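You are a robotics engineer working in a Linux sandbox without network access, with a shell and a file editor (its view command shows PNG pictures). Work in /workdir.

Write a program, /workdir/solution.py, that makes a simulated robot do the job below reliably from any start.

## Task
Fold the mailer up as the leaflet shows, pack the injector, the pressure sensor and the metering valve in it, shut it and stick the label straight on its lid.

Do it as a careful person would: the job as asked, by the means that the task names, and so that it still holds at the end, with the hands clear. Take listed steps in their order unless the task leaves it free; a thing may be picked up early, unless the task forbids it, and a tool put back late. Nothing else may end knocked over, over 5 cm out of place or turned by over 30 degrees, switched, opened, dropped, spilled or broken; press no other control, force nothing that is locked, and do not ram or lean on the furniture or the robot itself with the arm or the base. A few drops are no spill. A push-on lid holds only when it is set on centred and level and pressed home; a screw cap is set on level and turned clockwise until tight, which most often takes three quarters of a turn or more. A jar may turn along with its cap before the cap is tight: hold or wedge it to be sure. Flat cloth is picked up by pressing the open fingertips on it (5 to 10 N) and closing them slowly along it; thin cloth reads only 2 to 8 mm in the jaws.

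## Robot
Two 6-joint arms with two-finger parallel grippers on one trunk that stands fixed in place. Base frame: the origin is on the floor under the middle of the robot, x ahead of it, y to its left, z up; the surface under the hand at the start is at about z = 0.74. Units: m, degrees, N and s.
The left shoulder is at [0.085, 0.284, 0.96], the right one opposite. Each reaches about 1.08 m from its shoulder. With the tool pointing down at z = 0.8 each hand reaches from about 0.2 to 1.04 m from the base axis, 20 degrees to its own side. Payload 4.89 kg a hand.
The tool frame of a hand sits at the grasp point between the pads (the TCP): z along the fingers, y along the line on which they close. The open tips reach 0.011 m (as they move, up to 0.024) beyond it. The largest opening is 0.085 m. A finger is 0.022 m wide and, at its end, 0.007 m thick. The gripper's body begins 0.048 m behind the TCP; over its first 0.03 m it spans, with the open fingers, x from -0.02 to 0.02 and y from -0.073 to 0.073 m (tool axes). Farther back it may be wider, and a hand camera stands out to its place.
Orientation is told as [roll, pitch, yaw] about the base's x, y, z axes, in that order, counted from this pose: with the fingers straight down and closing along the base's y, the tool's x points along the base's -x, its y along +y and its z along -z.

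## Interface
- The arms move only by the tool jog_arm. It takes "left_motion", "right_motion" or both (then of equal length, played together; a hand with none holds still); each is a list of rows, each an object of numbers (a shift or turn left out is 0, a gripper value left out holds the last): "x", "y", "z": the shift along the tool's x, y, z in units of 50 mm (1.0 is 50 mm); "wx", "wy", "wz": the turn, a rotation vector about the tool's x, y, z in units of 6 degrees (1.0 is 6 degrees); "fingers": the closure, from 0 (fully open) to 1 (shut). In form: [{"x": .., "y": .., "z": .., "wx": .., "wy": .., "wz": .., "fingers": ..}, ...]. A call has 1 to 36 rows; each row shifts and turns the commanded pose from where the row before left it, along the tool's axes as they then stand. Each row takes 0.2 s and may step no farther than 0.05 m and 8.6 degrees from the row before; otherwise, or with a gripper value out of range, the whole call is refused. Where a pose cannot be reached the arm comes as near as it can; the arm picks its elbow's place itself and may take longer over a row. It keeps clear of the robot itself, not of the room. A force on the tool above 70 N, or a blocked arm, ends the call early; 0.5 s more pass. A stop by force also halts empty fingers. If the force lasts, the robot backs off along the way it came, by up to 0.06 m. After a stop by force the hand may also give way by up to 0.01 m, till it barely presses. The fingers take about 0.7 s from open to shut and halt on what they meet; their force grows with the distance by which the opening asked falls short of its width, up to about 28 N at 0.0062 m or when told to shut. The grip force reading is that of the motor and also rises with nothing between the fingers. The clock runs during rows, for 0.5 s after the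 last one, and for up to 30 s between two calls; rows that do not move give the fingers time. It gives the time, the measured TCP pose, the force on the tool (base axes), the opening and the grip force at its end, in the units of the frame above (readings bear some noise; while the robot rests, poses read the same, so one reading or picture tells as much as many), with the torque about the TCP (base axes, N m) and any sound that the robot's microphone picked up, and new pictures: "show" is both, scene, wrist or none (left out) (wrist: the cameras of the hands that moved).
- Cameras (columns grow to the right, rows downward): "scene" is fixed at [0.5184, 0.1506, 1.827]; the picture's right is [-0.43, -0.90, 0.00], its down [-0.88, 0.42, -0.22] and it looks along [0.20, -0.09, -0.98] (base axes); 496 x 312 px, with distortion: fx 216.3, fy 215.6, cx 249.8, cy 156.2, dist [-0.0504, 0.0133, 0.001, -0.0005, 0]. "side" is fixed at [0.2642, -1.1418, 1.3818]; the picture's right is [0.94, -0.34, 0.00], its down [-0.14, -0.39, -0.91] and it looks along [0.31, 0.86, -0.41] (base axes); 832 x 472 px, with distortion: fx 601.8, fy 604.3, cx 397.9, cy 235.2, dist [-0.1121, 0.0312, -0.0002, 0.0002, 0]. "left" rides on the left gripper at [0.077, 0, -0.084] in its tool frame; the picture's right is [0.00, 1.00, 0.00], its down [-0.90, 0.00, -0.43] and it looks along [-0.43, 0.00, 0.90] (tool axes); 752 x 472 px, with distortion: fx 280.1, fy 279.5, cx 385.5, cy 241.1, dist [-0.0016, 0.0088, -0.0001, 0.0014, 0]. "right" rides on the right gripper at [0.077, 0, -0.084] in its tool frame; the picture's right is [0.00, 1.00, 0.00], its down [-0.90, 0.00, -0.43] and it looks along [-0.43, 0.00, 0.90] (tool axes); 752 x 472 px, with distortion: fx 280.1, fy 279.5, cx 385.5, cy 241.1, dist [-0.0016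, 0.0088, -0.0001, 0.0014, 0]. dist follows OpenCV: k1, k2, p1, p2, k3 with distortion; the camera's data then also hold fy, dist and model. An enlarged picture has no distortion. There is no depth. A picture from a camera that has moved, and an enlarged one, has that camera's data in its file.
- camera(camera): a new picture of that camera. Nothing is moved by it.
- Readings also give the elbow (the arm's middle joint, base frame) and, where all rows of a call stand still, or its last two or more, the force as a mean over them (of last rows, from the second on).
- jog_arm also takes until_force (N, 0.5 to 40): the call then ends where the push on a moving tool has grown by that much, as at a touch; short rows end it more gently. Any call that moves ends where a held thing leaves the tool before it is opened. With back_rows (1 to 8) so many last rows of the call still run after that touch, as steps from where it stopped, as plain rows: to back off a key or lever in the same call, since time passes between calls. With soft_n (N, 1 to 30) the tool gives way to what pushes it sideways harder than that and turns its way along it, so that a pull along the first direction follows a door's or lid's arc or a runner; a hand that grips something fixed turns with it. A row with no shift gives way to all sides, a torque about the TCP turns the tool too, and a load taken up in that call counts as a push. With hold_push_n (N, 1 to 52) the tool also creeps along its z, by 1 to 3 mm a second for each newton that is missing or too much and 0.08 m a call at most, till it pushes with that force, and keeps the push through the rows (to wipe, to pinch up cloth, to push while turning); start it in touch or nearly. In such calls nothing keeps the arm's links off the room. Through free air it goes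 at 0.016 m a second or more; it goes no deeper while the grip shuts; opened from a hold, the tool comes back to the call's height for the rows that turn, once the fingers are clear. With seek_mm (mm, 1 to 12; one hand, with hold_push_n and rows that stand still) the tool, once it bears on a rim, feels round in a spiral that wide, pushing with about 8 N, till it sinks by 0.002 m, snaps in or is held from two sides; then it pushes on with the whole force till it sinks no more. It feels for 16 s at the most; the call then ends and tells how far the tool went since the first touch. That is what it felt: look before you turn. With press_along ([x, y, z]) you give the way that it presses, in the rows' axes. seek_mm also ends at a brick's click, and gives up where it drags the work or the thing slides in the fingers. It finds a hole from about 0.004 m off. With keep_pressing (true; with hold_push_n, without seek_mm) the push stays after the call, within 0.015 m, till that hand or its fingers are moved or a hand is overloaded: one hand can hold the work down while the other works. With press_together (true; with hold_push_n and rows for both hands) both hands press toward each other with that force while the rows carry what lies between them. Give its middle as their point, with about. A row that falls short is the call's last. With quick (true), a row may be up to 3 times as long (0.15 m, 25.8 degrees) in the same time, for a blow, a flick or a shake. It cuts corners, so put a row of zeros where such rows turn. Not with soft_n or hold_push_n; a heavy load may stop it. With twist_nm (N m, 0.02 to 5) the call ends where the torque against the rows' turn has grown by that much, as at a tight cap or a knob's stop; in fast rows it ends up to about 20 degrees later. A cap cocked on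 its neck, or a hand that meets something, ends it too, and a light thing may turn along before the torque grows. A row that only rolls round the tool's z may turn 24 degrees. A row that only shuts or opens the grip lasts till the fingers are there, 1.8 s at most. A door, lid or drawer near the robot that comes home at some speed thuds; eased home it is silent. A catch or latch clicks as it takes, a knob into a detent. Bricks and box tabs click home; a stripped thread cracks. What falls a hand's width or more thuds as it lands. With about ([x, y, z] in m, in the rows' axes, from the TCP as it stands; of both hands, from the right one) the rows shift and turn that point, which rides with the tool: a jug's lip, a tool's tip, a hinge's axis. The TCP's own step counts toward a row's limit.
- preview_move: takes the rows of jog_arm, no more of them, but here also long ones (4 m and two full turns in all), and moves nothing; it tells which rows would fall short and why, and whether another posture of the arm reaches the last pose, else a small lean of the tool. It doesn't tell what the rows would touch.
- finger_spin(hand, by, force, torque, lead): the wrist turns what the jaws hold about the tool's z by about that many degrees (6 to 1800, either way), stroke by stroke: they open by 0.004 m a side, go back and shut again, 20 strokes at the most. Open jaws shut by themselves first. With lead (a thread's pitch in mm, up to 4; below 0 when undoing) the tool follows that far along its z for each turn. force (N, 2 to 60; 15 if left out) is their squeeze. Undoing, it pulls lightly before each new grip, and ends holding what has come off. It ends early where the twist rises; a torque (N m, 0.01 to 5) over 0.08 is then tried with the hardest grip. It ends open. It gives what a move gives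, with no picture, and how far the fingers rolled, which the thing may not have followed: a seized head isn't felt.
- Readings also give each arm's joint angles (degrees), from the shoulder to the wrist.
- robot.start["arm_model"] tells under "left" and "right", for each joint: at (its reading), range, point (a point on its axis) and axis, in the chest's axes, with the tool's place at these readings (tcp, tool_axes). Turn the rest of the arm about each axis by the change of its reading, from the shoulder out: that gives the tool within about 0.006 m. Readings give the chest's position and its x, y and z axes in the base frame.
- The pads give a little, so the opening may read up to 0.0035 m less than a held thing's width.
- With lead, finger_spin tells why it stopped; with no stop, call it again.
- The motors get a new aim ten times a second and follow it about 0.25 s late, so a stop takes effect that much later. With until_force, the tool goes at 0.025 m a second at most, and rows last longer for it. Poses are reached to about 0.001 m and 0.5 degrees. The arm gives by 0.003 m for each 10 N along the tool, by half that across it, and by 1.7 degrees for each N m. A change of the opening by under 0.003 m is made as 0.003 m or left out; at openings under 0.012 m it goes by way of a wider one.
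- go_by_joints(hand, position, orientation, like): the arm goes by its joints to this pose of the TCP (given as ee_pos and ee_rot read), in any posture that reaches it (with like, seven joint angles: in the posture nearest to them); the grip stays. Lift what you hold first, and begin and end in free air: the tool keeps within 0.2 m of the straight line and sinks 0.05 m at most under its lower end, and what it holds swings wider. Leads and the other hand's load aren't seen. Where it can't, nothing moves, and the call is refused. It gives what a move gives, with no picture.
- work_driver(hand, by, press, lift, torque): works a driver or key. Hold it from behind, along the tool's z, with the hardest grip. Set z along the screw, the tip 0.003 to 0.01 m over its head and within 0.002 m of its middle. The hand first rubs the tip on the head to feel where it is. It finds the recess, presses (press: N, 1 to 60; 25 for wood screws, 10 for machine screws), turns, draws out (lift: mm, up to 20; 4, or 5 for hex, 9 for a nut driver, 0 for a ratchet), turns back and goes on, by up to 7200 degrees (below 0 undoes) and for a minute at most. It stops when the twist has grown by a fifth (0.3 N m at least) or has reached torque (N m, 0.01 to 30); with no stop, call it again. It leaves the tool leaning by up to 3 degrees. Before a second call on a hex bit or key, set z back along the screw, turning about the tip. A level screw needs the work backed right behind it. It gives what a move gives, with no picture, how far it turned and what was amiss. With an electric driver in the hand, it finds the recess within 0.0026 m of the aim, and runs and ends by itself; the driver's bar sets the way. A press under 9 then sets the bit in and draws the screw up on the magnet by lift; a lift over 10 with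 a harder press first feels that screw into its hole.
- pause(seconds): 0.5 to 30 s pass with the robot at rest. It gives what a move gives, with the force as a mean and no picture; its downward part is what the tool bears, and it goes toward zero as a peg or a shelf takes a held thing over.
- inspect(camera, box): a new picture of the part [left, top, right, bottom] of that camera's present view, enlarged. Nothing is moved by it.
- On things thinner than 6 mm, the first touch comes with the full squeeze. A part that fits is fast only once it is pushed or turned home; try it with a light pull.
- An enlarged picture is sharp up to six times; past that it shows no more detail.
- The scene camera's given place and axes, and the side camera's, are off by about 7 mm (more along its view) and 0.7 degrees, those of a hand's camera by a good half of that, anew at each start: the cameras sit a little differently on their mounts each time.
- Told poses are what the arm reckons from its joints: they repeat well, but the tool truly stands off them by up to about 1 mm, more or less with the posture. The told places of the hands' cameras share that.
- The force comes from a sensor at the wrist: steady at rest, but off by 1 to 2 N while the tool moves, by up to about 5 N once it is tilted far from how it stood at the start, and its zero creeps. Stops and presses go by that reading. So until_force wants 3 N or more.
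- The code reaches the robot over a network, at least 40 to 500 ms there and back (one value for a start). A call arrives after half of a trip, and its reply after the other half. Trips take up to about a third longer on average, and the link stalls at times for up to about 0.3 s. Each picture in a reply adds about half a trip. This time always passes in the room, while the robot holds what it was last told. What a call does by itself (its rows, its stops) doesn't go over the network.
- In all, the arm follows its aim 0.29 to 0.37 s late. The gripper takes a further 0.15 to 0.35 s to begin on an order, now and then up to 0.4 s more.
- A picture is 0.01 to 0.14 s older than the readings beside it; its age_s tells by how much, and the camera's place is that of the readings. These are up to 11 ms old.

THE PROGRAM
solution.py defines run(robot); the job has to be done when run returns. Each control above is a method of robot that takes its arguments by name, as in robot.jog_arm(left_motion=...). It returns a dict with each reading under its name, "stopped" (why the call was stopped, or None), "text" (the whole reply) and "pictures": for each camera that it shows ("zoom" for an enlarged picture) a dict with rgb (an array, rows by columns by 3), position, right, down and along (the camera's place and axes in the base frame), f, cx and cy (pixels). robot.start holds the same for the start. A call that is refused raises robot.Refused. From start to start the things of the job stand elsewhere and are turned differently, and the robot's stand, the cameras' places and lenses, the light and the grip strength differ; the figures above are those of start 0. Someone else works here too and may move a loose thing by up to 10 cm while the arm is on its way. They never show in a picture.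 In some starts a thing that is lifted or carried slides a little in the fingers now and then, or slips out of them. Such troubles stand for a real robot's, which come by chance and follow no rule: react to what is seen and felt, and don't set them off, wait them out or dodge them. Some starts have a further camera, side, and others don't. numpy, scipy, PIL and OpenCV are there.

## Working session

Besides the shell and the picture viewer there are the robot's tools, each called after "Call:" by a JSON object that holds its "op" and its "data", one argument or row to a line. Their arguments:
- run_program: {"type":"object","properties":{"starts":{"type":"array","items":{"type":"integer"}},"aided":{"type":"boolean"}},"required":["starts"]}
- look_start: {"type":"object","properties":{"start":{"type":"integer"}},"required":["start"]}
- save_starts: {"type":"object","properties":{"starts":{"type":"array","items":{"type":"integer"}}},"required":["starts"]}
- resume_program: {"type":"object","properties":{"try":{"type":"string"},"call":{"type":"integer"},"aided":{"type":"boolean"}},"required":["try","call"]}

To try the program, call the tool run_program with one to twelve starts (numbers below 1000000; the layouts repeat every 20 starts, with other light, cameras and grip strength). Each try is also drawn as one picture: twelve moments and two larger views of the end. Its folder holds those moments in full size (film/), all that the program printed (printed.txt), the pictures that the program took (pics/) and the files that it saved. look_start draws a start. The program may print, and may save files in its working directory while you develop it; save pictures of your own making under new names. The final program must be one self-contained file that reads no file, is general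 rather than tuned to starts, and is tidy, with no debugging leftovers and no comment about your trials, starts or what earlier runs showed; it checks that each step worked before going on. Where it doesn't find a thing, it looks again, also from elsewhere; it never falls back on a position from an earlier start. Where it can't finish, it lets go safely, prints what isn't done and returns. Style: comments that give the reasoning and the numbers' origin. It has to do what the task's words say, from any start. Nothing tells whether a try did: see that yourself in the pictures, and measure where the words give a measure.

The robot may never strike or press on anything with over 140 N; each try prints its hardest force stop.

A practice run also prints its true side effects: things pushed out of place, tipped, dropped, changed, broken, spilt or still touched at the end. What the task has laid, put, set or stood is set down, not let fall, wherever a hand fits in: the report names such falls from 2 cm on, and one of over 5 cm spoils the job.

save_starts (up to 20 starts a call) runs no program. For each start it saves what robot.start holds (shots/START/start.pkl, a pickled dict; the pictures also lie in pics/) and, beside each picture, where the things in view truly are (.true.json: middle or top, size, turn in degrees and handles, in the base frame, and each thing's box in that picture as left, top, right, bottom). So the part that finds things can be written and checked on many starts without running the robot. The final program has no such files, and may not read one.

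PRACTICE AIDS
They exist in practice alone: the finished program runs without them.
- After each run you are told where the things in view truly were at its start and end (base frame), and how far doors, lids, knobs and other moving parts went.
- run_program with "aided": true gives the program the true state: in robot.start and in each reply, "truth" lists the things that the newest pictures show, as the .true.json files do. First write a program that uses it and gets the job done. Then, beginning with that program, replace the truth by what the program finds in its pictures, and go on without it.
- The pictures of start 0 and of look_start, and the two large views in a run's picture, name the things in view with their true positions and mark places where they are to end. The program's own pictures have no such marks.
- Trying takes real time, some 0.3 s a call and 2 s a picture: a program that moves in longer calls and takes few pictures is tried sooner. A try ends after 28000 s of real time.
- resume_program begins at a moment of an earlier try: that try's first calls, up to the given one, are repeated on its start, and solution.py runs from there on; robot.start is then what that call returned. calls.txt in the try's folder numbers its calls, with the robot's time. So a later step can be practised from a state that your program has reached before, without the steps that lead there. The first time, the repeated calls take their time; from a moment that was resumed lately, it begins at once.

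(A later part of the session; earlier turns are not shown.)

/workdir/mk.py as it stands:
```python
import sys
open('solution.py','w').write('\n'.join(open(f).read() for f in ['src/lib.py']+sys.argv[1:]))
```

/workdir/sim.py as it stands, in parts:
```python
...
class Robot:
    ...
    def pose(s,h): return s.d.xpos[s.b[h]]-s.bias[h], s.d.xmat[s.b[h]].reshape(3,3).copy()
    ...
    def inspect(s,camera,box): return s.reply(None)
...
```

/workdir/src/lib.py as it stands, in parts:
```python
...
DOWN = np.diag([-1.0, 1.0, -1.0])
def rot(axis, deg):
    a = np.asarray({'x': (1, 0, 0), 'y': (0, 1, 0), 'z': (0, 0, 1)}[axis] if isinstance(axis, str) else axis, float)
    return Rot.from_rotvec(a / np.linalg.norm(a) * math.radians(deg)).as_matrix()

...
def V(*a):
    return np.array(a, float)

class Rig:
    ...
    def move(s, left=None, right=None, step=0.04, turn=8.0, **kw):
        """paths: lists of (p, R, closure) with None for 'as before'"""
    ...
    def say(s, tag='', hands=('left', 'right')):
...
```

```bash
cd /workdir && cat sim.py
```

```text
"""My own rough model of the blank and two floating grippers, with the robot's call interface."""
import sys, math, time, pickle, numpy as np, mujoco, cv2
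from scipy.spatial.transform import Rotation as Rot
import kin
T=2.9
def mirror(p): return [(-a,b) for a,b in p]
EAR=[(100.2,52.3),(141,52.3),(144.5,56),(144.5,83.5),(119,99.5),(100.2,100.5)]
WING=[(91.5,102.5),(103,104),(112,110),(122,121),(135.5,142),(135.5,171),(91.5,187)]
PAN={ # name: parent, pivot(u,v), axis, polygon, crease length
 'front wall':('base',(0,-49.2),(-1,0),[(-100.2,-49.2),(100.2,-49.2),(100.2,-101.8),(-100.2,-101.8)],200),
 'back wall':('base',(0,49.2),(1,0),[(-100.2,49.2),(100.2,49.2),(100.2,101.8),(-100.2,101.8)],200),
 'lid':('back wall',(0,101.8),(1,0),[(-91.5,101.8),(91.5,101.8),(91.5,196),(-91.5,196)],183),
 'tuck flap':('lid',(0,196),(1,0),[(-87,196),(87,196),(87,222),(81,236),(66,242),(-66,242),(-81,236),(-87,222)],174)}
for s,n in ((1,'right'),(-1,'left')):
    m=(lambda p:p) if s>0 else mirror
    PAN[n+' front ear']=('front wall',(s*100.2,-75),(0,-s),m([(a,-b) for a,b in EAR]),48)
    PAN[n+' back ear']=('back wall',(s*100.2,75),(0,-s),m(EAR),48)
    PAN[n+' lid wing']=('lid',(s*91.5,145),(0,-s),m(WING),85)
    PAN[n+' outer wall']=('base',(s*103.6,0),(0,-s),m([(103.6,-49.6),(110,-50.7),(156.7,-50.7),(156.7,50.7),(110,50.7),(103.6,49.6)]),99)
    PAN[n+' wall top']=(n+' outer wall',(s*156.7,0),(0,-s),m([(156.7,-46.7),(163.3,-46.7),(163.3,46.7),(156.7,46.7)]),93)
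    PAN[n+' inner wall']=(n+' wall top',(s*163.3,0),(0,-s),m([(163.3,-46.5),(214.3,-43.5),(214.3,43.5),(163.3,46.5)]),93)
BASE=[(-103.6,-49.2),(103.6,-49.2),(103.6,49.2),(-103.6,49.2)]
def f(a): return ' '.join(f'{x:.6g}' for x in np.ravel(a))
def ext(g): 
    y=37-(85.4-g*1000)/2; return (10.5+math.sqrt(57.5**2-y*y)-44)/1000
def build(edge,o,yaw,mu,parts):
    assets=[]
    def body(n):
        if n=='base': piv=(0,0); poly=BASE; head=f'<body name="base" pos="{o[0]} {o[1]} {0.74+T/2000}" euler="0 0 {yaw}"><freejoint name="base"/>'
        else:
            par,piv,ax,poly,L=PAN[n]; pp=(0,0) if par=='base' else PAN[par][1]
            head=f'<body name="{n}" pos="{(piv[0]-pp[0])/1000} {(piv[1]-pp[1])/1000} 0"><joint name="{n}" axis="{ax[0]} {ax[1]} 0" range="-22 180" solreflimit="0.004 1" stiffness="{1.1*L/200}" damping="{0.012*L/200}" armature="{4e-5}" frictionloss="{0.004*L/200}"/>'
        assets.append(f'<mesh name="{n}" vertex="{f([[(a-piv[0])/1000,(b-piv[1])/1000,z*T/2000] for a,b in poly for z in (-1,1)])}"/>')
        return head+f'<geom name="{n}" type="mesh" mesh="{n}" density="165" friction="0.37" rgba="0.75 0.58 0.36 1"/>'+''.join(body(k) for k,v in PAN.items() if v[0]==n)+'</body>'
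    box=body('base'); hands=''; eq=''; act=''
    for h,c in (('left','0.3 0.35 0.6 1'),('right','0.6 0.3 0.3 1')):
        G=f'friction="{mu}" priority="1" contype="{2 if h=="left" else 4}" conaffinity="{5 if h=="left" else 3}" rgba="{c}" mass="0"'
        hands+=f'<body name="{h}_m" mocap="true"/><body name="{h}" gravcomp="1"><freejoint name="{h}"/><inertial pos="0 0 0" mass="2" diaginertia="0.02 0.02 0.02"/>'
        hands+=f'<geom name="{h} palm" type="box" size="0.03 0.04 0.014" pos="0 0 -0.078" {G}/><geom name="{h} base" type="cylinder" size="0.0385 0.03" pos="0 0 -0.12" {G}/><geom name="{h} wrist" type="cylinder" size="0.042 0.075" pos="0 0 -0.222" {G}/>'
        hands+=f'<geom name="{h} camera" type="box" size="0.018 0.02 0.018" pos="0.083 0 -0.097" euler="0 -25 0" {G}/><geom name="{h} stalk" type="box" size="0.025 0.008 0.008" pos="0.055 0 -0.11" {G}/>'
        for s in (1,-1):
            hands+=f'<geom name="{h} knuckle{s}" type="box" size="0.0195 0.0055 0.034" {G}/><geom name="{h} coupler{s}" type="box" size="0.011 0.0055 0.03" {G}/><geom name="{h} driver{s}" type="box" size="0.011 0.007 0.022" {G}/>'
            assets.append(f'<mesh name="{h}fol{s}" vertex="{f([[x,s*y/1000,-z/1000] for x in (-0.0125,0.0125) for y,z in ((1,36),(9,33),(2,49),(30,46),(31,54),(25,57))])}"/>')
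            hands+=f'<body name="{h}f{s}" gravcomp="1"><inertial pos="0 0 0" mass="0.1" diaginertia="1e-4 1e-4 1e-4"/><joint name="{h}y{s}" type="slide" axis="0 {s} 0" range="0 0.0427" damping="150" armature="0.5"/><joint name="{h}z{s}" type="slide" axis="0 0 1" stiffness="200000" damping="600" armature="1"/><geom name="{h} pad{s}" type="box" size="0.011 0.0034 0.01875" pos="0 {s*0.0034} -0.01875" {G}/><geom name="{h} follower{s}" type="mesh" mesh="{h}fol{s}" {G}/></body>'
            act+=f'<position name="{h}{s}" joint="{h}y{s}" kp="9000" forcerange="-28 28"/>'
        hands+='</body>'
        eq+=f'<joint joint1="{h}y1" joint2="{h}y-1" solref="0.003 1"/>'
    eq+=''.join(f'<connect name="{n}tab" body1="{n} inner wall" body2="base" anchor="{s*0.0531} 0 0" active="false" solref="0.004 1"/>' for s,n in ((1,'right'),(-1,'left')))
    loose=''.join(f'<body name="p{i}" pos="0.3 {0.3*i} -1"><freejoint/><geom type="box" size="{f(sz)}" mass="{ms}" friction="0.5" rgba="0.2 0.2 0.2 1"/></body>' for i,(sz,ms) in enumerate(parts))
    return f'''<mujoco><option timestep="0.001" integrator="implicitfast" cone="elliptic" impratio="10"><flag midphase="disable"/></option>
<default><geom solref="0.004 1" solimp="0.95 0.99 0.001"/></default><asset>{''.join(assets)}</asset>
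<worldbody><geom name="table" type="box" size="0.35 0.6 0.015" pos="{edge+0.35} 0 0.725" friction="0.37" rgba="0.75 0.77 0.75 1"/><geom type="plane" size="3 3 1" pos="0 0 -1.05" group="4"/>{box}{hands}{loose}</worldbody><equality>{eq}</equality><actuator>{act}</actuator></mujoco>'''
class Refused(Exception): pass
class Robot:
    Refused=Refused
    def __init__(s,edge=0.55,o=(0.57,0),yaw=-90,keep=0.55,mu=0.45,noise=0.0,seed=0,quiet=False):
        s.m=m=mujoco.MjModel.from_xml_string(build(edge,o,yaw,mu,[((0.072,0.011,0.011),0.25),((0.03,0.011,0.011),0.08),((0.033,0.011,0.011),0.12)])); s.d=d=mujoco.MjData(m)
        s.keep=keep; s.edge=edge; s.rng=np.random.default_rng(seed); s.noise=noise; s.quiet=quiet
        s.names=list(PAN); s.j=np.array([m.joint(n).id for n in s.names]); s.qa=m.jnt_qposadr[s.j]; s.len=np.array([PAN[n][4] for n in s.names])/200
        s.hi=np.zeros(len(s.j)); s.lo=np.zeros(len(s.j))
        s.H=('left','right'); s.cmd={'left':[np.array([0.6,0.3,1.0]),kin.DOWN.copy()],'right':[np.array([0.6,-0.25,1.0]),kin.DOWN.copy()]}
        s.aim={h:[s.cmd[h][0].copy(),s.cmd[h][1].copy()] for h in s.H}; s.bias={h:s.rng.normal(0,noise*0.7,3) for h in s.H}; s.err={h:np.zeros(3) for h in s.H}
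        s.want={h:0.0854 for h in s.H}; s.gaim={h:0.0854 for h in s.H}; s.keepp={}; s.q={h:None for h in s.H}; s.sounds=[]; s.hits={}; s.frames=[]
        s.b={h:m.body(h).id for h in s.H}; s.ja={h:(m.joint(h).qposadr[0],m.joint(h).dofadr[0]) for h in s.H}
        s.fy={h:m.joint(h+'y1').qposadr[0] for h in s.H}; s.fz={h:[m.joint(f'{h}z{k}').qposadr[0] for k in (1,-1)] for h in s.H}
        s.lastgap={h:-1 for h in s.H}
        for h in s.H:
            a,b=s.ja[h]; d.qpos[a:a+3]=s.cmd[h][0]; d.qpos[a+3:a+7]=Rot.from_matrix(s.cmd[h][1]).as_quat(scalar_first=True)
            m.dof_damping[b:b+3]=260; m.dof_damping[b+3:b+6]=1.6
            for k in (1,-1): d.qpos[m.joint(f'{h}y{k}').qposadr[0]]=0.0427; d.qpos[m.joint(f'{h}z{k}').qposadr[0]]=ext(0.0854)
        s.F={h:np.zeros(3) for h in s.H}
        mujoco.mj_forward(m,d); s.tick(20); s.start=s.reply(None)
    def links(s,h):
        g=2*s.d.qpos[s.fy[h]]
        for a in s.fz[h]: s.m.qpos_spring[a]=ext(g)
        if abs(g-s.lastgap[h])<2e-4: return
        s.lastgap[h]=g; e=ext(g)*1000; g*=1000; a=0.8*(1-g/85.4)
        D=(30.6+31.5*math.cos(a)+4.1*math.sin(a),54.9+31.5*math.sin(a)-4.1*math.cos(a)-139)
        for k in (1,-1):
            for n,p,q in (('knuckle',(13.2,-78),(g/2+7.5,e-44.5)),('coupler',D,(g/2+25.5,e-51)),('driver',(30.6,-84),D)):
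                i=s.m.geom(f'{h} {n}{k}').id; s.m.geom_sameframe[i]=0; s.m.geom_pos[i]=[0,k*(p[0]+q[0])/2000,(p[1]+q[1])/2000]
                t=math.atan2(-k*(q[0]-p[0]),q[1]-p[1]); s.m.geom_quat[i]=[math.cos(t/2),math.sin(t/2),0,0]
    def tick(s,n):
        m,d=s.m,s.d
        for _ in range(n):
            q=np.degrees(d.qpos[s.qa]); s.hi=np.maximum(s.hi,q); s.lo=np.minimum(s.lo,q)
            rest=s.keep*(np.maximum(s.hi-8.4,0)+np.minimum(s.lo+8.4,0)); w=np.maximum(np.maximum(s.hi,-s.lo),8.4)
            m.qpos_spring[s.qa]=np.radians(rest); m.jnt_stiffness[s.j]=s.len*np.maximum(0.2,0.135/np.radians(w-s.keep*(w-8.4)))
            for i,h in enumerate(s.H):
                s.gaim[h]+=np.clip(s.want[h]-s.gaim[h],-0.0006,0.0006); d.ctrl[2*i:2*i+2]=s.gaim[h]/2-(0.003 if s.gaim[h]<1e-4 else 0); s.links(h)
                b=s.b[h]; R=d.xmat[b].reshape(3,3); e=s.aim[h][0]+s.bias[h]+s.err[h]-d.xpos[b]; E=s.aim[h][1]@R.T
                d.xfrc_applied[b,:3]=4200*e; d.xfrc_applied[b,3:]=17*np.array([E[2,1]-E[1,2],E[0,2]-E[2,0],E[1,0]-E[0,1]])
            mujoco.mj_step(m,d,5)
        for n,k in (('right',1),('left',-1)):
            e=m.equality(n+'tab').id
            if not d.eq_active[e] and d.qpos[m.joint(n+' inner wall').qposadr[0]]>1:
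                a=d.body(n+' inner wall'); b=d.body('base'); p=b.xmat.reshape(3,3).T@(a.xpos+a.xmat.reshape(3,3)@[k*0.0531,0,0]-b.xpos)
                if np.linalg.norm(p-[k*0.097,0,0])<0.0012: m.eq_data[e,3:6]=[k*0.097,0,0]; d.eq_active[e]=1; s.sounds.append('a click')
        F={h:np.zeros(3) for h in s.H}; c6=np.zeros(6)
        for i in range(d.ncon):
            c=d.contact[i]; r=[m.body_rootid[m.geom_bodyid[g]] for g in c.geom]
            for h in s.H:
                if s.b[h] in r:
                    mujoco.mj_contactForce(m,d,i,c6); fw=c.frame.reshape(3,3).T@c6[:3]; F[h]+=fw if r[1]==s.b[h] else -fw
                    k=r.index(s.b[h]); a,b=m.geom(c.geom[k]).name,m.geom(c.geom[1-k]).name
                    if c6[0]>0.15: key=(a.rstrip('-1'),b); s.hits[key]=max(s.hits.get(key,0),c6[0])
        s.F=F
    def pose(s,h): return s.d.xpos[s.b[h]]-s.bias[h], s.d.xmat[s.b[h]].reshape(3,3).copy()
    def truth(s):
        b=s.d.body('base'); R=b.xmat.reshape(3,3)
        out=[dict(name='mailer',centre=np.round(b.xpos,4).tolist(),yaw=round(math.degrees(math.atan2(R[1,0],R[0,0])),1),tilt=round(math.degrees(math.acos(min(1,R[2,2])))))]
        out+=[dict(name='mailer '+n,now=round(math.degrees(s.d.qpos[a]),1),pivot=s.d.body(n).xpos.tolist(),axis=s.d.xaxis[j].tolist()) for n,a,j in zip(s.names,s.qa,s.j)]
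        return out
    def reply(s,stopped):
        r=dict(stopped=stopped,clock=round(s.d.time,1),text=('sound: '+', '.join(s.sounds)) if s.sounds else 'clock',truth=s.truth(),pictures={}); s.sounds=[]
        for h in s.H:
            p,R=s.pose(h); r[h+'_ee_pos']=np.round(p,4).tolist(); r[h+'_ee_rot']=np.round(kin.to_rpy(R),1).tolist()
            r[h+'_contact_force']=np.round(s.F[h],1).tolist(); r[h+'_finger_gap']=round(2*s.d.qpos[s.fy[h]],4); r[h+'_ft_torque']=[0,0,0]
        return r
    def reach(s,h):
        q,e=kin.ik(h,*s.cmd[h],s.q[h],25); s.q[h]=q
        if (e>2e-3 or q[2]<12) and not s.quiet: print(f'   !! {h} reach e={e:.3f} q={np.round(q)} at {np.round(s.cmd[h][0],3)}')
    def jog_arm(s,left_motion=None,right_motion=None,until_force=None,hold_push_n=None,press_along=None,keep_pressing=False,show=None,**kw):
        rows={h:r for h,r in zip(s.H,(left_motion,right_motion)) if r}; n=len(next(iter(rows.values()))); assert n<=36 and not kw,kw
        F0={h:s.F[h].copy() for h in s.H}; stopped=None
        for h in rows: s.keepp.pop(h,None)
        def creep(h,N,ax):
            a=s.cmd[h][1]@ax; dd=a*np.clip((N+s.F[h]@a)*0.0015,-0.03,0.03)*0.05; s.cmd[h][0]=s.cmd[h][0]+dd; s.aim[h][0]=s.aim[h][0]+dd
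        ax=np.array(press_along if press_along is not None else [0,0,1.0]); ax=ax/np.linalg.norm(ax)
        for i in range(n+1):
            st={}; k=4
            for h in rows:
                w=rows[h][i] if i<n else {}
                dp=np.array([w.get(a,0) for a in 'xyz'])*0.05; rv=np.array([w.get('w'+a,0) for a in 'xyz'])*6
                assert np.linalg.norm(dp)<=0.0501 and (np.linalg.norm(rv)<=8.6 or (abs(rv[2])<=24 and np.hypot(*rv[:2])<1e-6)),(dp,rv)
                st[h]=(s.cmd[h][1]@dp,np.radians(rv))
                if np.linalg.norm(dp)>1e-4: s.err[h]=0.6*s.err[h]+0.8*s.rng.normal(0,s.noise*0.5,3)
                if 'fingers' in w:
                    s.want[h]=0.0854*(1-w['fingers'])
                    if not dp.any() and not rv.any(): k=max(k,int(abs(s.want[h]-s.gaim[h])/0.006)+5)
                if until_force: k=max(k,math.ceil(np.linalg.norm(dp)/0.025/0.05))
            if i==n: k=10
            for j in range(k):
                for h,(dp,rv) in st.items():
                    dR=Rot.from_rotvec(rv/k/2).as_matrix() if rv.any() else None
                    st[h]=(dp,rv); s.cmd[h][0]=s.cmd[h][0]+dp/k
                    if dR is not None: s.cmd[h][1]=s.cmd[h][1]@dR@dR
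                    if hold_push_n: creep(h,hold_push_n,ax)
                for h,(N,a) in s.keepp.items(): creep(h,N,a)
                for h in s.H: s.aim[h]=[s.cmd[h][0].copy(),s.cmd[h][1].copy()]
                s.tick(10)
                for h in s.H:
                    if np.linalg.norm(s.F[h])>70: stopped=f'stopped in row {i+1} ({h} hand): the force on the tool passed its limit'
                    if until_force and h in rows and i<n and np.linalg.norm(s.F[h]-F0[h])>until_force: stopped=f'stopped in row {i+1} ({h} hand): the force on the tool changed by as much as was asked'
                if stopped: break
            if stopped:
                for h in rows: s.cmd[h]=list(s.pose(h)); s.cmd[h][0]=s.cmd[h][0]-s.err[h]; s.aim[h]=[s.cmd[h][0].copy(),s.cmd[h][1].copy()]
                s.tick(100); break
            if i%6==5 or i==n-1:
                for h in rows: s.reach(h)
        if keep_pressing and not stopped:
            for h in rows: s.keepp[h]=(hold_push_n,ax)
        return s.reply(stopped)
    def pause(s,seconds): s.tick(int(seconds*200)); return s.reply(None)
    def camera(s,camera): return s.reply(None)
    def inspect(s,camera,box): return s.reply(None)
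    def load(s):
        b=s.d.body('base'); R=b.xmat.reshape(3,3)
        for i,p in enumerate(((0,0.02,0.014),(-0.04,-0.02,0.014),(0.04,-0.02,0.014))):
            a=s.m.jnt_qposadr[s.m.body(f'p{i}').jntadr[0]]; s.d.qpos[a:a+3]=b.xpos+R@p; s.d.qpos[a+3:a+7]=b.xquat
    def contacts(s):
        print('   hits:',', '.join(f'{a}>{b} {v:.1f}' for (a,b),v in s.hits.items())); s.hits={}
    def view(s,az,el,at=None,span=0.5,W=420,Hh=300):
        m,d=s.m,s.d; b=d.body('base'); c=b.xpos+[0.02,0,0.05] if at is None else b.xpos+b.xmat.reshape(3,3)@np.array(at)/1000
        a,e=math.radians(az),math.radians(el); fw=np.array([math.cos(a)*math.cos(e),math.sin(a)*math.cos(e),-math.sin(e)]); rt=np.array([math.sin(a),-math.cos(a),0]); dn=np.cross(fw,rt)
        x,y=np.meshgrid((np.arange(W)-W/2)/W*span,(np.arange(Hh)-Hh/2)/W*span); v=(fw*1.2+x[...,None]*rt+y[...,None]*dn).reshape(-1,3); v/=np.linalg.norm(v,axis=1)[:,None]
        n=len(v); gid=np.zeros(n,np.int32); dist=np.zeros(n); nor=np.zeros(n*3)
        mujoco.mj_multiRay(m,d,c-fw*1.2,v.ravel(),np.array([1,1,1,0,0,0],np.uint8),1,-1,gid,dist,nor,n,10)
        L=np.array([-0.4,0.3,0.85]); sh=0.55+0.45*(nor.reshape(-1,3)@L)
        im=np.where(gid[:,None]>=0,m.geom_rgba[gid,:3]*sh[:,None].clip(0.2,1)*1.15,1).reshape(Hh,W,3); g=gid.reshape(Hh,W)
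        im[1:][g[1:]!=g[:-1]]*=0.5; im[:,1:][g[:,1:]!=g[:,:-1]]*=0.5
        return (im.clip(0,1)[...,::-1]*255).astype(np.uint8).copy()
    def shot(s,tag,az=30,el=25,**kw):
        if s.quiet: return
        im=s.view(az,el,**kw); cv2.putText(im,tag,(4,14),0,0.5,(0,0,200),1); s.frames.append(im)
    def film(s,path='v/sim.png'):
        fr=s.frames[-12:]
        if not fr: return
        while len(fr)%3: fr.append(fr[0]*0)
        cv2.imwrite(path,np.vstack([np.hstack(fr[i:i+3]) for i in range(0,len(fr),3)]))
    def save(s,name):
        st={k:v for k,v in s.__dict__.items() if k not in('frames','start')}; pickle.dump(st,open(f'/tmp/st_{name}.pkl','wb'))
    def restore(s,name):
        q=s.quiet; s.__dict__.update(pickle.load(open(f'/tmp/st_{name}.pkl','rb'))); s.quiet=q; s.start=s.reply(None)
if __name__=='__main__':
    ns={}; exec(open('solution.py').read(),ns); r=Robot(**eval('dict('+(sys.argv[2] if len(sys.argv)>2 else '')+')')); t=time.time()
    if len(sys.argv)>1 and sys.argv[1]!='-': r.restore(sys.argv[1])
    try: ns['run'](r)
    finally: r.film(); print(f'sim {r.d.time:.0f} s in {time.time()-t:.0f} s')
```

View /workdir/v/leaf.png

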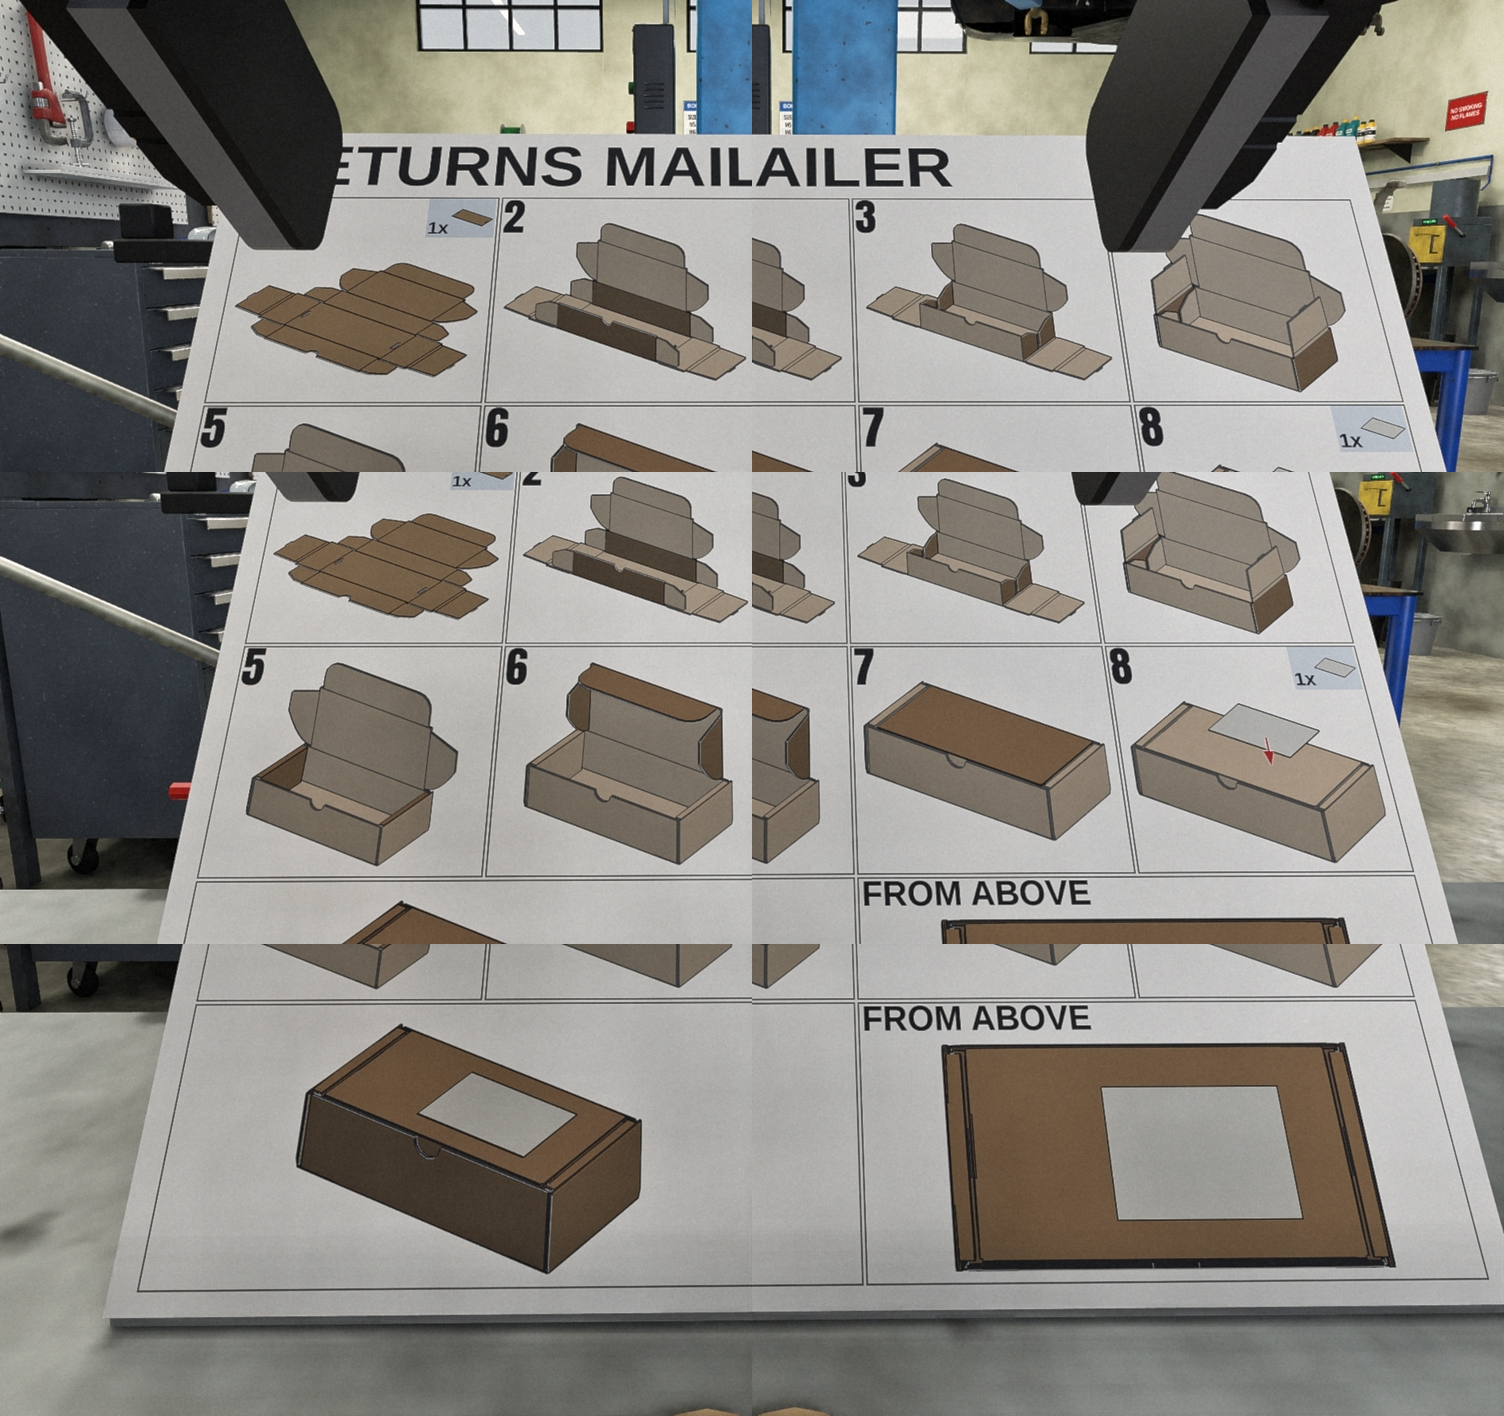

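View /workdir/start0/pics/000_side.png

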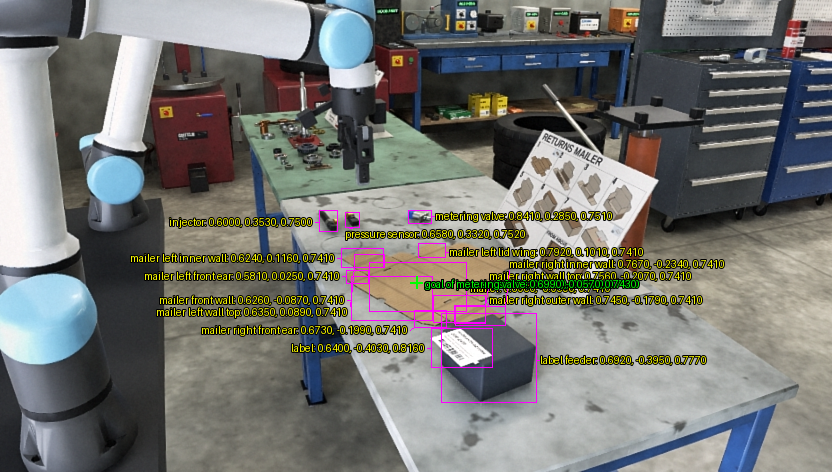

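```bash
cd /workdir && cat src/e3.py src/e2.py && cat kin.py dev.py && cat shots/0/pics/*scene*.true.json | head -150
```

```text
def run(robot):
    g = Rig(robot)
    o = V(0.657, -0.003, 0.74); B = rot('z', -86.5)
    P = lambda u, v, z: o + B @ V(u, v, z) / 1000
    def F(u, v, z, p=-30):
        R = B @ rot('z', 90) @ from_rpy(0, p, 0); return (P(u, v, z) - R @ V(-0.011, 0, 0.0237), R, 1)
    robot.camera(camera='side')
    A = lambda b, r=40, p=-30: F(50, -49 - r * math.cos(math.radians(b)) - 1.5 * math.sin(math.radians(b)), 1.5 + r * math.sin(math.radians(b)) - 1.5 * math.cos(math.radians(b)), p)
    g.move(right=[A(70), A(50), A(40)]); g.angles()
    g.move(right=[A(b) for b in (70, 90, 105, 120)] + [(), ()]); g.say('120', 'right'); g.angles()
    g.note(robot.pause(seconds=12))
    g.move(right=[A(b) for b in (105, 90, 70, 40)]); g.angles()
    for top in (160, 180):
        g.move(right=[A(b, 44, -30) for b in range(60, top + 1, 20)] + [(), ()]); g.say(top, 'right'); g.angles()
        g.move(right=[A(b, 44, -30) for b in range(top - 20, 39, -20)]); g.angles()
    robot.inspect(camera='side', box=[250, 100, 650, 340])
def run(robot):
    g = Rig(robot)
    o = V(0.639, -0.0105, 0.74); B = rot('z', -90)
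    P = lambda u, v, z: o + B @ V(u, v, z) / 1000
    def trial(name, RR, grip, off):
        # off: leading tip point in tool axes
        tcp = lambda p: p - RR @ off
        g.move(right=[(g.cmd['right'][0] + V(0, 0, 0.03), None, grip), (tcp(P(218, 25, 40)), RR), (tcp(P(218, 25, 3)), RR), ()])
        g.move(right=[(tcp(P(218, 25, -8)), RR)], step=0.0007, until_force=4); g.say(name + ' touch', 'right')
        for i in range(4):
            p = g.cmd['right'][0]
            g.move(right=[(p + B @ V(-0.002 if i else -0.003, 0, 0), RR)]); g.say('edge', 'right')
            if g.force('right')[1] < -6: break
        g.sync('right')
        for i in range(2):
            p = g.cmd['right'][0]
            g.move(right=[(p + V(0, 0, 0.008), RR)], step=0.002, hold_push_n=5, press_along=(RR.T @ B @ V(-1, 0, 0)).tolist()); g.say('lift', 'right'); g.angles(); g.sync('right')
    robot.camera(camera='side')
    trial('side face', from_rpy(0, 0, 90), 1, V(-0.011, 0, 0.024))
    trial('back face', from_rpy(0, 0, 0), 1, V(0, 0.007, 0.024))
    trial('pad face', from_rpy(5, 0, 0), 0, V(0, -0.0425, 0.011))
    g.move(right=[(g.cmd['right'][0] + V(0, 0, 0.03), None, 1), (P(100, -70, 60), from_rpy(45, 0, 0))], left=[(P(-40, 0, 50), None), (P(-40, 0, 80), None)])
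    g.move(left=[(P(20, 0, 70), from_rpy(-45, 0, 0))], right=[(P(70, -10, 60), from_rpy(45, 0, 0), 0.8)]); g.say('look')
    robot.camera(camera='left')
    robot.inspect(camera='left', box=[200, 130, 460, 300])
import pickle, numpy as np, math
from scipy.spatial.transform import Rotation as Rot
exec(open('/workdir/src/lib.py').read())
M=pickle.load(open('/workdir/shots/0/start.pkl','rb'))['arm_model']
IDX=[0,1,3,4,5,6]
def rm(a,t):
    K=np.array([[0,-a[2],a[1]],[a[2],0,-a[0]],[-a[1],a[0],0]]); return np.eye(3)+math.sin(t)*K+(1-math.cos(t))*K@K
def fk(h,q):
    m=M[h]; R=np.eye(3); t=np.zeros(3); pts=[];ax=[]
    for i,a in zip(IDX,q):
        w=np.array(m['axis'][i]); w/=np.linalg.norm(w); p=np.array(m['point'][i])
        pts.append(R@p+t+[0,0,0.96]); ax.append(R@w)
        Ri=rm(w,math.radians(a-m['at'][i])); t=R@(p-Ri@p)+t; R=R@Ri
    return R@np.array(m['tcp'])+t+[0,0,0.96], R@np.array(m['tool_axes']).T, np.array(pts), np.array(ax)
def ik(h,p,R,q=None,it=60):
    m=M[h]; q=np.array([m['at'][i] for i in IDX]) if q is None else np.array(q,float)
    lo,hi=np.array([m['range'][i] for i in IDX]).T
    for _ in range(it):
        p0,R0,pts,ax=fk(h,q)
        e=np.r_[p-p0,0.3*Rot.from_matrix(R@R0.T).as_rotvec()]
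        if np.linalg.norm(e)<2e-4: break
        J=np.vstack([np.cross(ax,p0-pts).T,0.3*ax.T])
        d=np.degrees(np.linalg.solve(J.T@J+1e-4*np.eye(6),J.T@e)); d*=min(1,12/np.abs(d).max())
        q=np.clip(q+d,lo,hi)
    return q,np.linalg.norm(e)
if __name__=='__main__':
    print(ik('right',V(0.7606,-0.0498,0.9821),from_rpy(0.2,21,0.1)))
    print(fk('right',[13.5,5.1,97.5,102.7,90,13.5])[2])
    for name,R in [('down',DOWN)]+[(f'pitch{p}',from_rpy(0,p,0)) for p in (60,45,30,15,-30,-60,-85)]+[(f'roll{r}',from_rpy(r,0,0)) for r in (30,60,85,-30,-60)]:
        print(name, np.round(R[:,2],2))
        for y in (-0.25,0,0.2):
            s=''
            for x in np.arange(0.5,0.96,0.05):
                q,e=ik('right',V(x,y,0.77),R); s+=f'{q[2]:5.0f}' if e<1e-3 else '    -'
            print('   y',y,s)
import json, numpy as np, cv2, math
def load(path):
    d=json.load(open(path.replace('.png','.json')))
    for k in ('position','right','down','along'): d[k]=np.array(d[k],float)
    d['rgb']=cv2.imread(path)[:,:,::-1].copy()
    return d
def project(c,P):
    P=np.asarray(P,float)-c['position']
    z=P@c['along']; x=P@c['right']/z; y=P@c['down']/z
    if c.get('dist') is not None:
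        k1,k2,p1,p2,k3=c['dist']; r2=x*x+y*y; k=1+k1*r2+k2*r2*r2+k3*r2**3
        x,y=x*k+2*p1*x*y+p2*(r2+2*x*x), y*k+p1*(r2+2*y*y)+2*p2*x*y
    return np.stack([c['f']*x+c['cx'], c.get('fy',c['f'])*y+c['cy']],-1)
def ortho(c,o,yaw,u0,u1,v0,v1,res,z):
    a=math.radians(yaw); U=np.array([math.cos(a),math.sin(a),0]); Vv=np.array([-math.sin(a),math.cos(a),0])
    u=np.arange(u0,u1,res); v=np.arange(v1,v0,-res)
    P=np.array([o[0],o[1],z])+u[None,:,None]*U+v[:,None,None]*Vv
    m=project(c,P).astype(np.float32)
    return cv2.remap(c['rgb'],m[...,0],m[...,1],cv2.INTER_LINEAR)
{"time_s": 0.0, "things": [{"name": "mailer", "centre": [0.696, -0.059, 0.741], "size": [0.206, 0.098, 0.003], "yaw": -68.0, "tilt": 0, "foot_top_z": [0.74, 0.743], "box": [252, 136, 293, 176]}, {"name": "injector", "centre": [0.6, 0.353, 0.75], "size": [0.15, 0.037, 0.025], "yaw": -89.0, "tilt": 12, "foot_top_z": [0.731, 0.768], "box": [192, 200, 221, 216]}, {"name": "mailer inside", "top": [0.699, -0.057, 0.743], "size": [0.162, 0.071], "yaw": -68.0}, {"name": "pressure sensor", "centre": [0.658, 0.332, 0.752], "size": [0.062, 0.023, 0.026], "yaw": -83.0, "tilt": 8, "foot_top_z": [0.735, 0.77], "box": [199, 189, 212, 198]}, {"name": "metering valve", "centre": [0.841, 0.285, 0.751], "size": [0.07, 0.042, 0.022], "yaw": 125.0, "tilt": 0, "foot_top_z": [0.74, 0.762], "box": [195, 152, 205, 165]}, {"name": "label", "centre": [0.64, -0.403, 0.816], "size": [0.09, 0.06, 0.0], "yaw": -81.0, "tilt": 0, "foot_top_z": [0.815, 0.816], "box": [330, 125, 350, 143]}, {"name": "mailer front wall", "centre": [0.626, -0.087, 0.741], "moves": "turns", "axis": [-0.38, 0.93, 0.0], "pivot": [0.65, -0.078, 0.741], "now": 0.0, "shut_open": [90.0, 0.0], "box": [267, 149, 300, 183]}, {"name": "mailer right front ear", "centre":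 [0.673, -0.199, 0.741], "handles": [[0.682, -0.212, 0.741]], "moves": "turns", "axis": [-0.93, -0.38, 0.0], "pivot": [0.663, -0.18, 0.741], "now": -0.0, "shut_open": [90.0, 0.0], "box": [293, 144, 303, 155]}, {"name": "mailer left front ear", "centre": [0.581, 0.025, 0.741], "handles": [[0.579, 0.041, 0.741]], "moves": "turns", "axis": [0.93, 0.38, 0.0], "pivot": [0.587, 0.005, 0.741], "now": -0.0, "shut_open": [90.0, 0.0], "box": [262, 177, 274, 187]}, {"name": "mailer right outer wall", "centre": [0.745, -0.179, 0.741], "moves": "turns", "axis": [-0.93, -0.38, 0.0], "pivot": [0.735, -0.155, 0.741], "now": -0.0, "shut_open": [90.0, 0.0], "box": [279, 129, 300, 148]}, {"name": "mailer left inner wall", "centre": [0.624, 0.116, 0.741], "handles": [[0.617, 0.133, 0.741]], "moves": "turns", "axis": [0.93, 0.38, 0.0], "pivot": [0.634, 0.092, 0.741], "now": 0.0, "shut_open": [90.0, 0.0], "box": [238, 173, 258, 192]}, {"name": "mailer right wall top", "centre": [0.756, -0.207, 0.741], "moves": "turns", "axis": [-0.93, -0.38, 0.0], "pivot": [0.755, -0.204, 0.741], "now": 0.0, "shut_open": [90.0, 0.0], "box": [286, 128, 300, 141]}, {"name": "label feeder", "centre": [0.692, -0.395, 0.777], "size": [0.12, 0.118, 0.075], "yaw": -81.0, "tilt": 0, "foot_top_z": [0.74, 0.815], "box": [314, 112, 349, 145]}, {"name": "mailer right inner wall", "centre": [0.767, -0.234, 0.741], "handles": [[0.774, -0.251, 0.741]], "moves": "turns", "axis": [-0.93, -0.38, 0.0], "pivot": [0.757, -0.21, 0.741], "now": 0.0, "shut_open": [90.0, 0.0], "box": [287, 123, 305, 139]}, {"name": "mailer left lid wing", "centre": [0.792, 0.101, 0.741], "handles": [[0.795, 0.12, 0.741]], "moves": "turns", "axis": [0.93, 0.38, 0.0], "pivot": [0.797, 0.082, 0.741], "now": 0.0, "shut_open": [90.0, 0.0], "box": [230, 144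, 246, 157]}, {"name": "mailer left wall top", "centre": [0.635, 0.089, 0.741], "moves": "turns", "axis": [0.93, 0.38, 0.0], "pivot": [0.636, 0.086, 0.741], "now": -0.0, "shut_open": [90.0, 0.0], "box": [245, 172, 259, 185]}]}
```

```bash
cd /workdir && cat > src/e4.py <<'E'
def run(robot):
    g = Rig(robot)
    c = robot.start['pictures']['side']
    def shot():
        p = g.pose('right')[0] + V(0, 0, 0.11) - V(*c['position'])
        x, y = c['f'] * (p @ c['right']) / (p @ c['along']) + c['cx'], c['f'] * (p @ c['down']) / (p @ c['along']) + c['cy']
        robot.inspect(camera='side', box=[int(x - 150), int(y - 95), int(x + 150), int(y + 95)])
        g.say()
    R = rot('z', -12) @ rot('x', -20) @ DOWN
    g.move(right=[(V(0.55, -0.2, 0.9), R, 1), ()]); shot()
    g.move(right=[(None, R @ rot('z', 90), 1), ()]); shot()
    g.move(right=[(None, R @ rot('z', -90), 0.5), ()]); shot()
    print(robot.start['arm_model']['right']['range'])
E
python3 mk.py src/e4.py
```

```text
(no output)
```

Call:
{"op": "run_program", "data": {
  "starts": [0],
  "aided": true
}}

```text
start 0: the program ran to its end; ended at 12 s after 6 calls; force stops 0; side effects: none; picture: runs/014_start0/film.png
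truly, at the start (base frame, m): mailer middle [0.696, -0.059, 0.741], turned -68.0 degrees; injector middle [0.6, 0.353, 0.75], turned -89.0 degrees; mailer inside top [0.699, -0.057, 0.743], turned -68.0 degrees; pressure sensor middle [0.658, 0.332, 0.752], turned -83.0 degrees; metering valve middle [0.841, 0.285, 0.751], turned 125.0 degrees; label middle [0.64, -0.403, 0.816], turned -81.0 degrees; mailer front wall middle [0.626, -0.087, 0.741], turned to 0.0 degrees (shut 90.0, open 0.0); mailer right front ear middle [0.673, -0.199, 0.741], turned to -0.0 degrees (shut 90.0, open 0.0); mailer left front ear middle [0.581, 0.025, 0.741], turned to -0.0 degrees (shut 90.0, open 0.0); mailer right outer wall middle [0.745, -0.179, 0.741], turned to -0.0 degrees (shut 90.0, open 0.0); mailer left inner wall middle [0.624, 0.116, 0.741], turned to 0.0 degrees (shut 90.0, open 0.0); mailer right wall top middle [0.756, -0.207, 0.741], turned to 0.0 degrees (shut 90.0, open 0.0); label feeder middle [0.692, -0.395, 0.777], turned -81.0 degrees; mailer right inner wall middle [0.767, -0.234, 0.741], turned to 0.0 degrees (shut 90.0, open 0.0); mailer left lid wing middle [0.792, 0.101, 0.741], turned to 0.0 degrees (shut 90.0, open 0.0); mailer left wall top middle [0.635, 0.089, 0.741], turned to -0.0 degrees (shut 90.0, open 0.0)
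truly, at the end (base frame, m): mailer middle [0.696, -0.059, 0.741], turned -68.0 degrees; injector middle [0.6, 0.353, 0.75], turned -89.0 degrees; mailer inside top [0.699, -0.057, 0.743], turned -68.0 degrees; pressure sensor middle [0.658, 0.332, 0.752], turned -83.0 degrees; metering valve middle [0.841, 0.285, 0.751], turned 125.0 degrees; label middle [0.64, -0.403, 0.816], turned -81.0 degrees; mailer right front ear middle [0.673, -0.199, 0.741], turned to -0.0 degrees (shut 90.0, open 0.0); mailer front wall middle [0.626, -0.087, 0.741], turned to 0.0 degrees (shut 90.0, open 0.0); mailer right outer wall middle [0.745, -0.179, 0.741], turned to -0.0 degrees (shut 90.0, open 0.0); mailer right wall top middle [0.756, -0.207, 0.741], turned to 0.0 degrees (shut 90.0, open 0.0); mailer right inner wall middle [0.767, -0.234, 0.741], turned to 0.0 degrees (shut 90.0, open 0.0); label feeder middle [0.692, -0.395, 0.777], turned -81.0 degrees; mailer left front ear middle [0.581, 0.025, 0.741], turned to -0.0 degrees (shut 90.0, open 0.0); mailer right back ear middle [0.81, -0.143, 0.741], turned to 0.0 degrees (shut 90.0, open 0.0); mailer back wall middle [0.766, -0.03, 0.741], turned to -0.0 degrees (shut 90.0, open 0.0); mailer left outer wall middle [0.646, 0.061, 0.741], turned to -0.0 degrees (shut 90.0, open 0.0)
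truly, parts that move: mailer front wall turns from 90 (shut) to 0 (open) degrees: 0 at the start, 0 to 0 on the way, 0 at the end; mailer right front ear turns from 90 (shut) to 0 (open) degrees: -0 at the start, -0 to -0 on the way, -0 at the end; mailer left front ear turns from 90 (shut) to 0 (open) degrees: -0 at the start, -0 to -0 on the way, -0 at the end; mailer right outer wall turns from 90 (shut) to 0 (open) degrees: -0 at the start, -0 to -0 on the way, -0 at the end; mailer left inner wall turns from 90 (shut) to 0 (open) degrees: 0 at the start, 0 to 0 on the way, 0 at the end; mailer right wall top turns from 90 (shut) to 0 (open) degrees: 0 at the start, 0 to 0 on the way, 0 at the end; mailer right inner wall turns from 90 (shut) to 0 (open) degrees: 0 at the start, 0 to 0 on the way, 0 at the end; mailer left lid wing turns from 90 (shut) to 0 (open) degrees: 0 at the start, 0 to 0 on the way, 0 at the end
[] t=1.8 | L [0.6933, 0.3974, 0.9951] [0.0, -0.1, -0.1] e=[-0.1, 0.2, 0.0] F=[0.0, 0.5, -0.3] g=0.0851 | R [0.5499, -0.2, 0.9001] [-20.0, 0.0, -11.9] e=[-0.1, 0.0, 0.1] F=[-0.2, -0.8, 0.7] g=0.0 
[] t=5.4 | L [0.6933, 0.3974, 0.9951] [0.0, 0.0, -0.1] e=[-0.1, 0.2, 0.0] F=[0.2, 0.6, -0.5] g=0.0851 | R [0.5501, -0.2, 0.9003] [0.0, -20.0, -101.8] e=[0.1, 0.0, 0.3] F=[-0.5, -0.5, 0.1] g=0.0 
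[] t=11.2 | L [0.6932, 0.3974, 0.9951] [0.0, 0.0, -0.1] e=[-0.2, 0.2, 0.0] F=[-0.1, 0.4, -0.5] g=0.0851 | R [0.5503, -0.1999, 0.9002] [-0.1, 19.9, 78.1] e=[0.3, 0.1, 0.2] F=[-0.4, -0.7, 0.0] g=0.0433 
[[-170.0, 170.0], [-95.0, 112.0], [0.0, 0.0], [2.0, 164.0], [-66.0, 273.0], [-170.0, 170.0], [-175.0, 175.0]]
```

```bash
cd /workdir && ls runs/014_start0/pics && python3 -c "
import cv2,glob,numpy as np
f=sorted(glob.glob('runs/014_start0/pics/*zoom*.png'));print(f)
cv2.imwrite('v/wrist.png',np.hstack([cv2.imread(x)[:,150:600] for x in f]))"; cat runs/014_start0/pics/*zoom*.json | head -40
```

```text
000_left.json
000_left.png
000_right.json
000_right.png
000_scene.json
000_scene.png
000_side.json
000_side.png
002_zoom.json
002_zoom.png
005_zoom.json
005_zoom.png
008_zoom.json
008_zoom.png
['runs/014_start0/pics/002_zoom.png', 'runs/014_start0/pics/005_zoom.png', 'runs/014_start0/pics/008_zoom.png']
{"position": [0.2642, -1.1418, 1.3818], "right": [0.9412, -0.3378, 0.0], "down": [-0.1385, -0.3858, -0.9121], "along": [0.3082, 0.8585, -0.4099], "f": 1485.0, "cx": 489.2, "cy": 329.8, "age_s": 0.123}{"position": [0.2642, -1.1418, 1.3818], "right": [0.9412, -0.3378, 0.0], "down": [-0.1385, -0.3858, -0.9121], "along": [0.3082, 0.8585, -0.4099], "f": 1485.0, "cx": 489.2, "cy": 329.8, "age_s": 0.116}{"position": [0.2642, -1.1418, 1.3818], "right": [0.9412, -0.3378, 0.0], "down": [-0.1385, -0.3858, -0.9121], "along": [0.3082, 0.8585, -0.4099], "f": 1485.0, "cx": 489.2, "cy": 329.8, "age_s": 0.085}
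```

View /workdir/v/wrist.png

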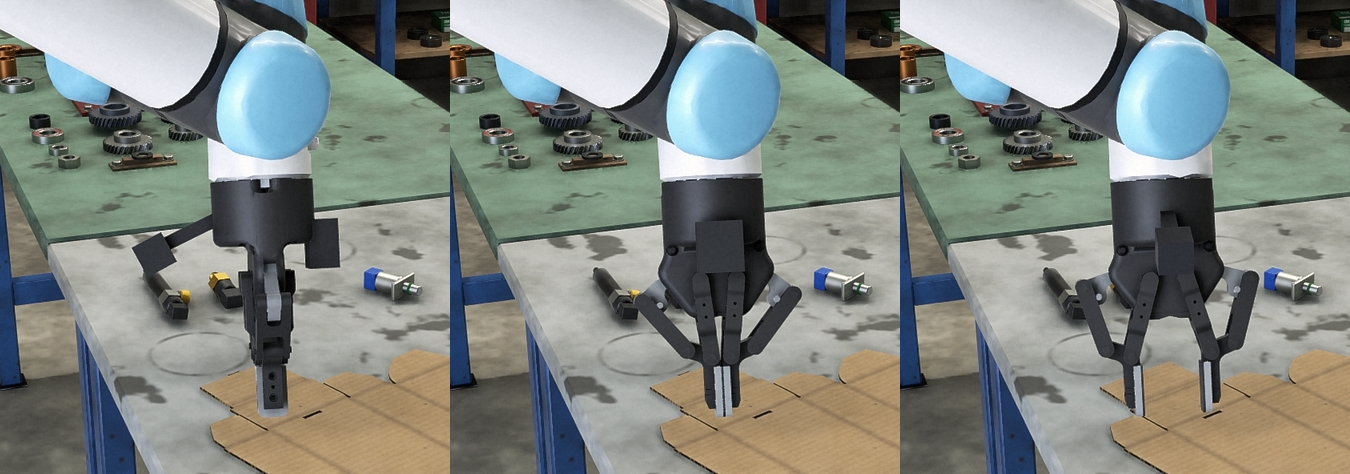

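```bash
cd /workdir && python3 -c "
import cv2,numpy as np
im=cv2.imread('v/wrist.png')
a=[im[270:430,220:320],im[270:430,630:810],im[270:430,1070:1270]]
x=cv2.resize(np.hstack(a),None,fx=3,fy=3,interpolation=cv2.INTER_CUBIC)
cv2.imwrite('v/wrist2.png',(255*(x/255.)**0.6).astype(np.uint8))"
```

```text
(no output)
```

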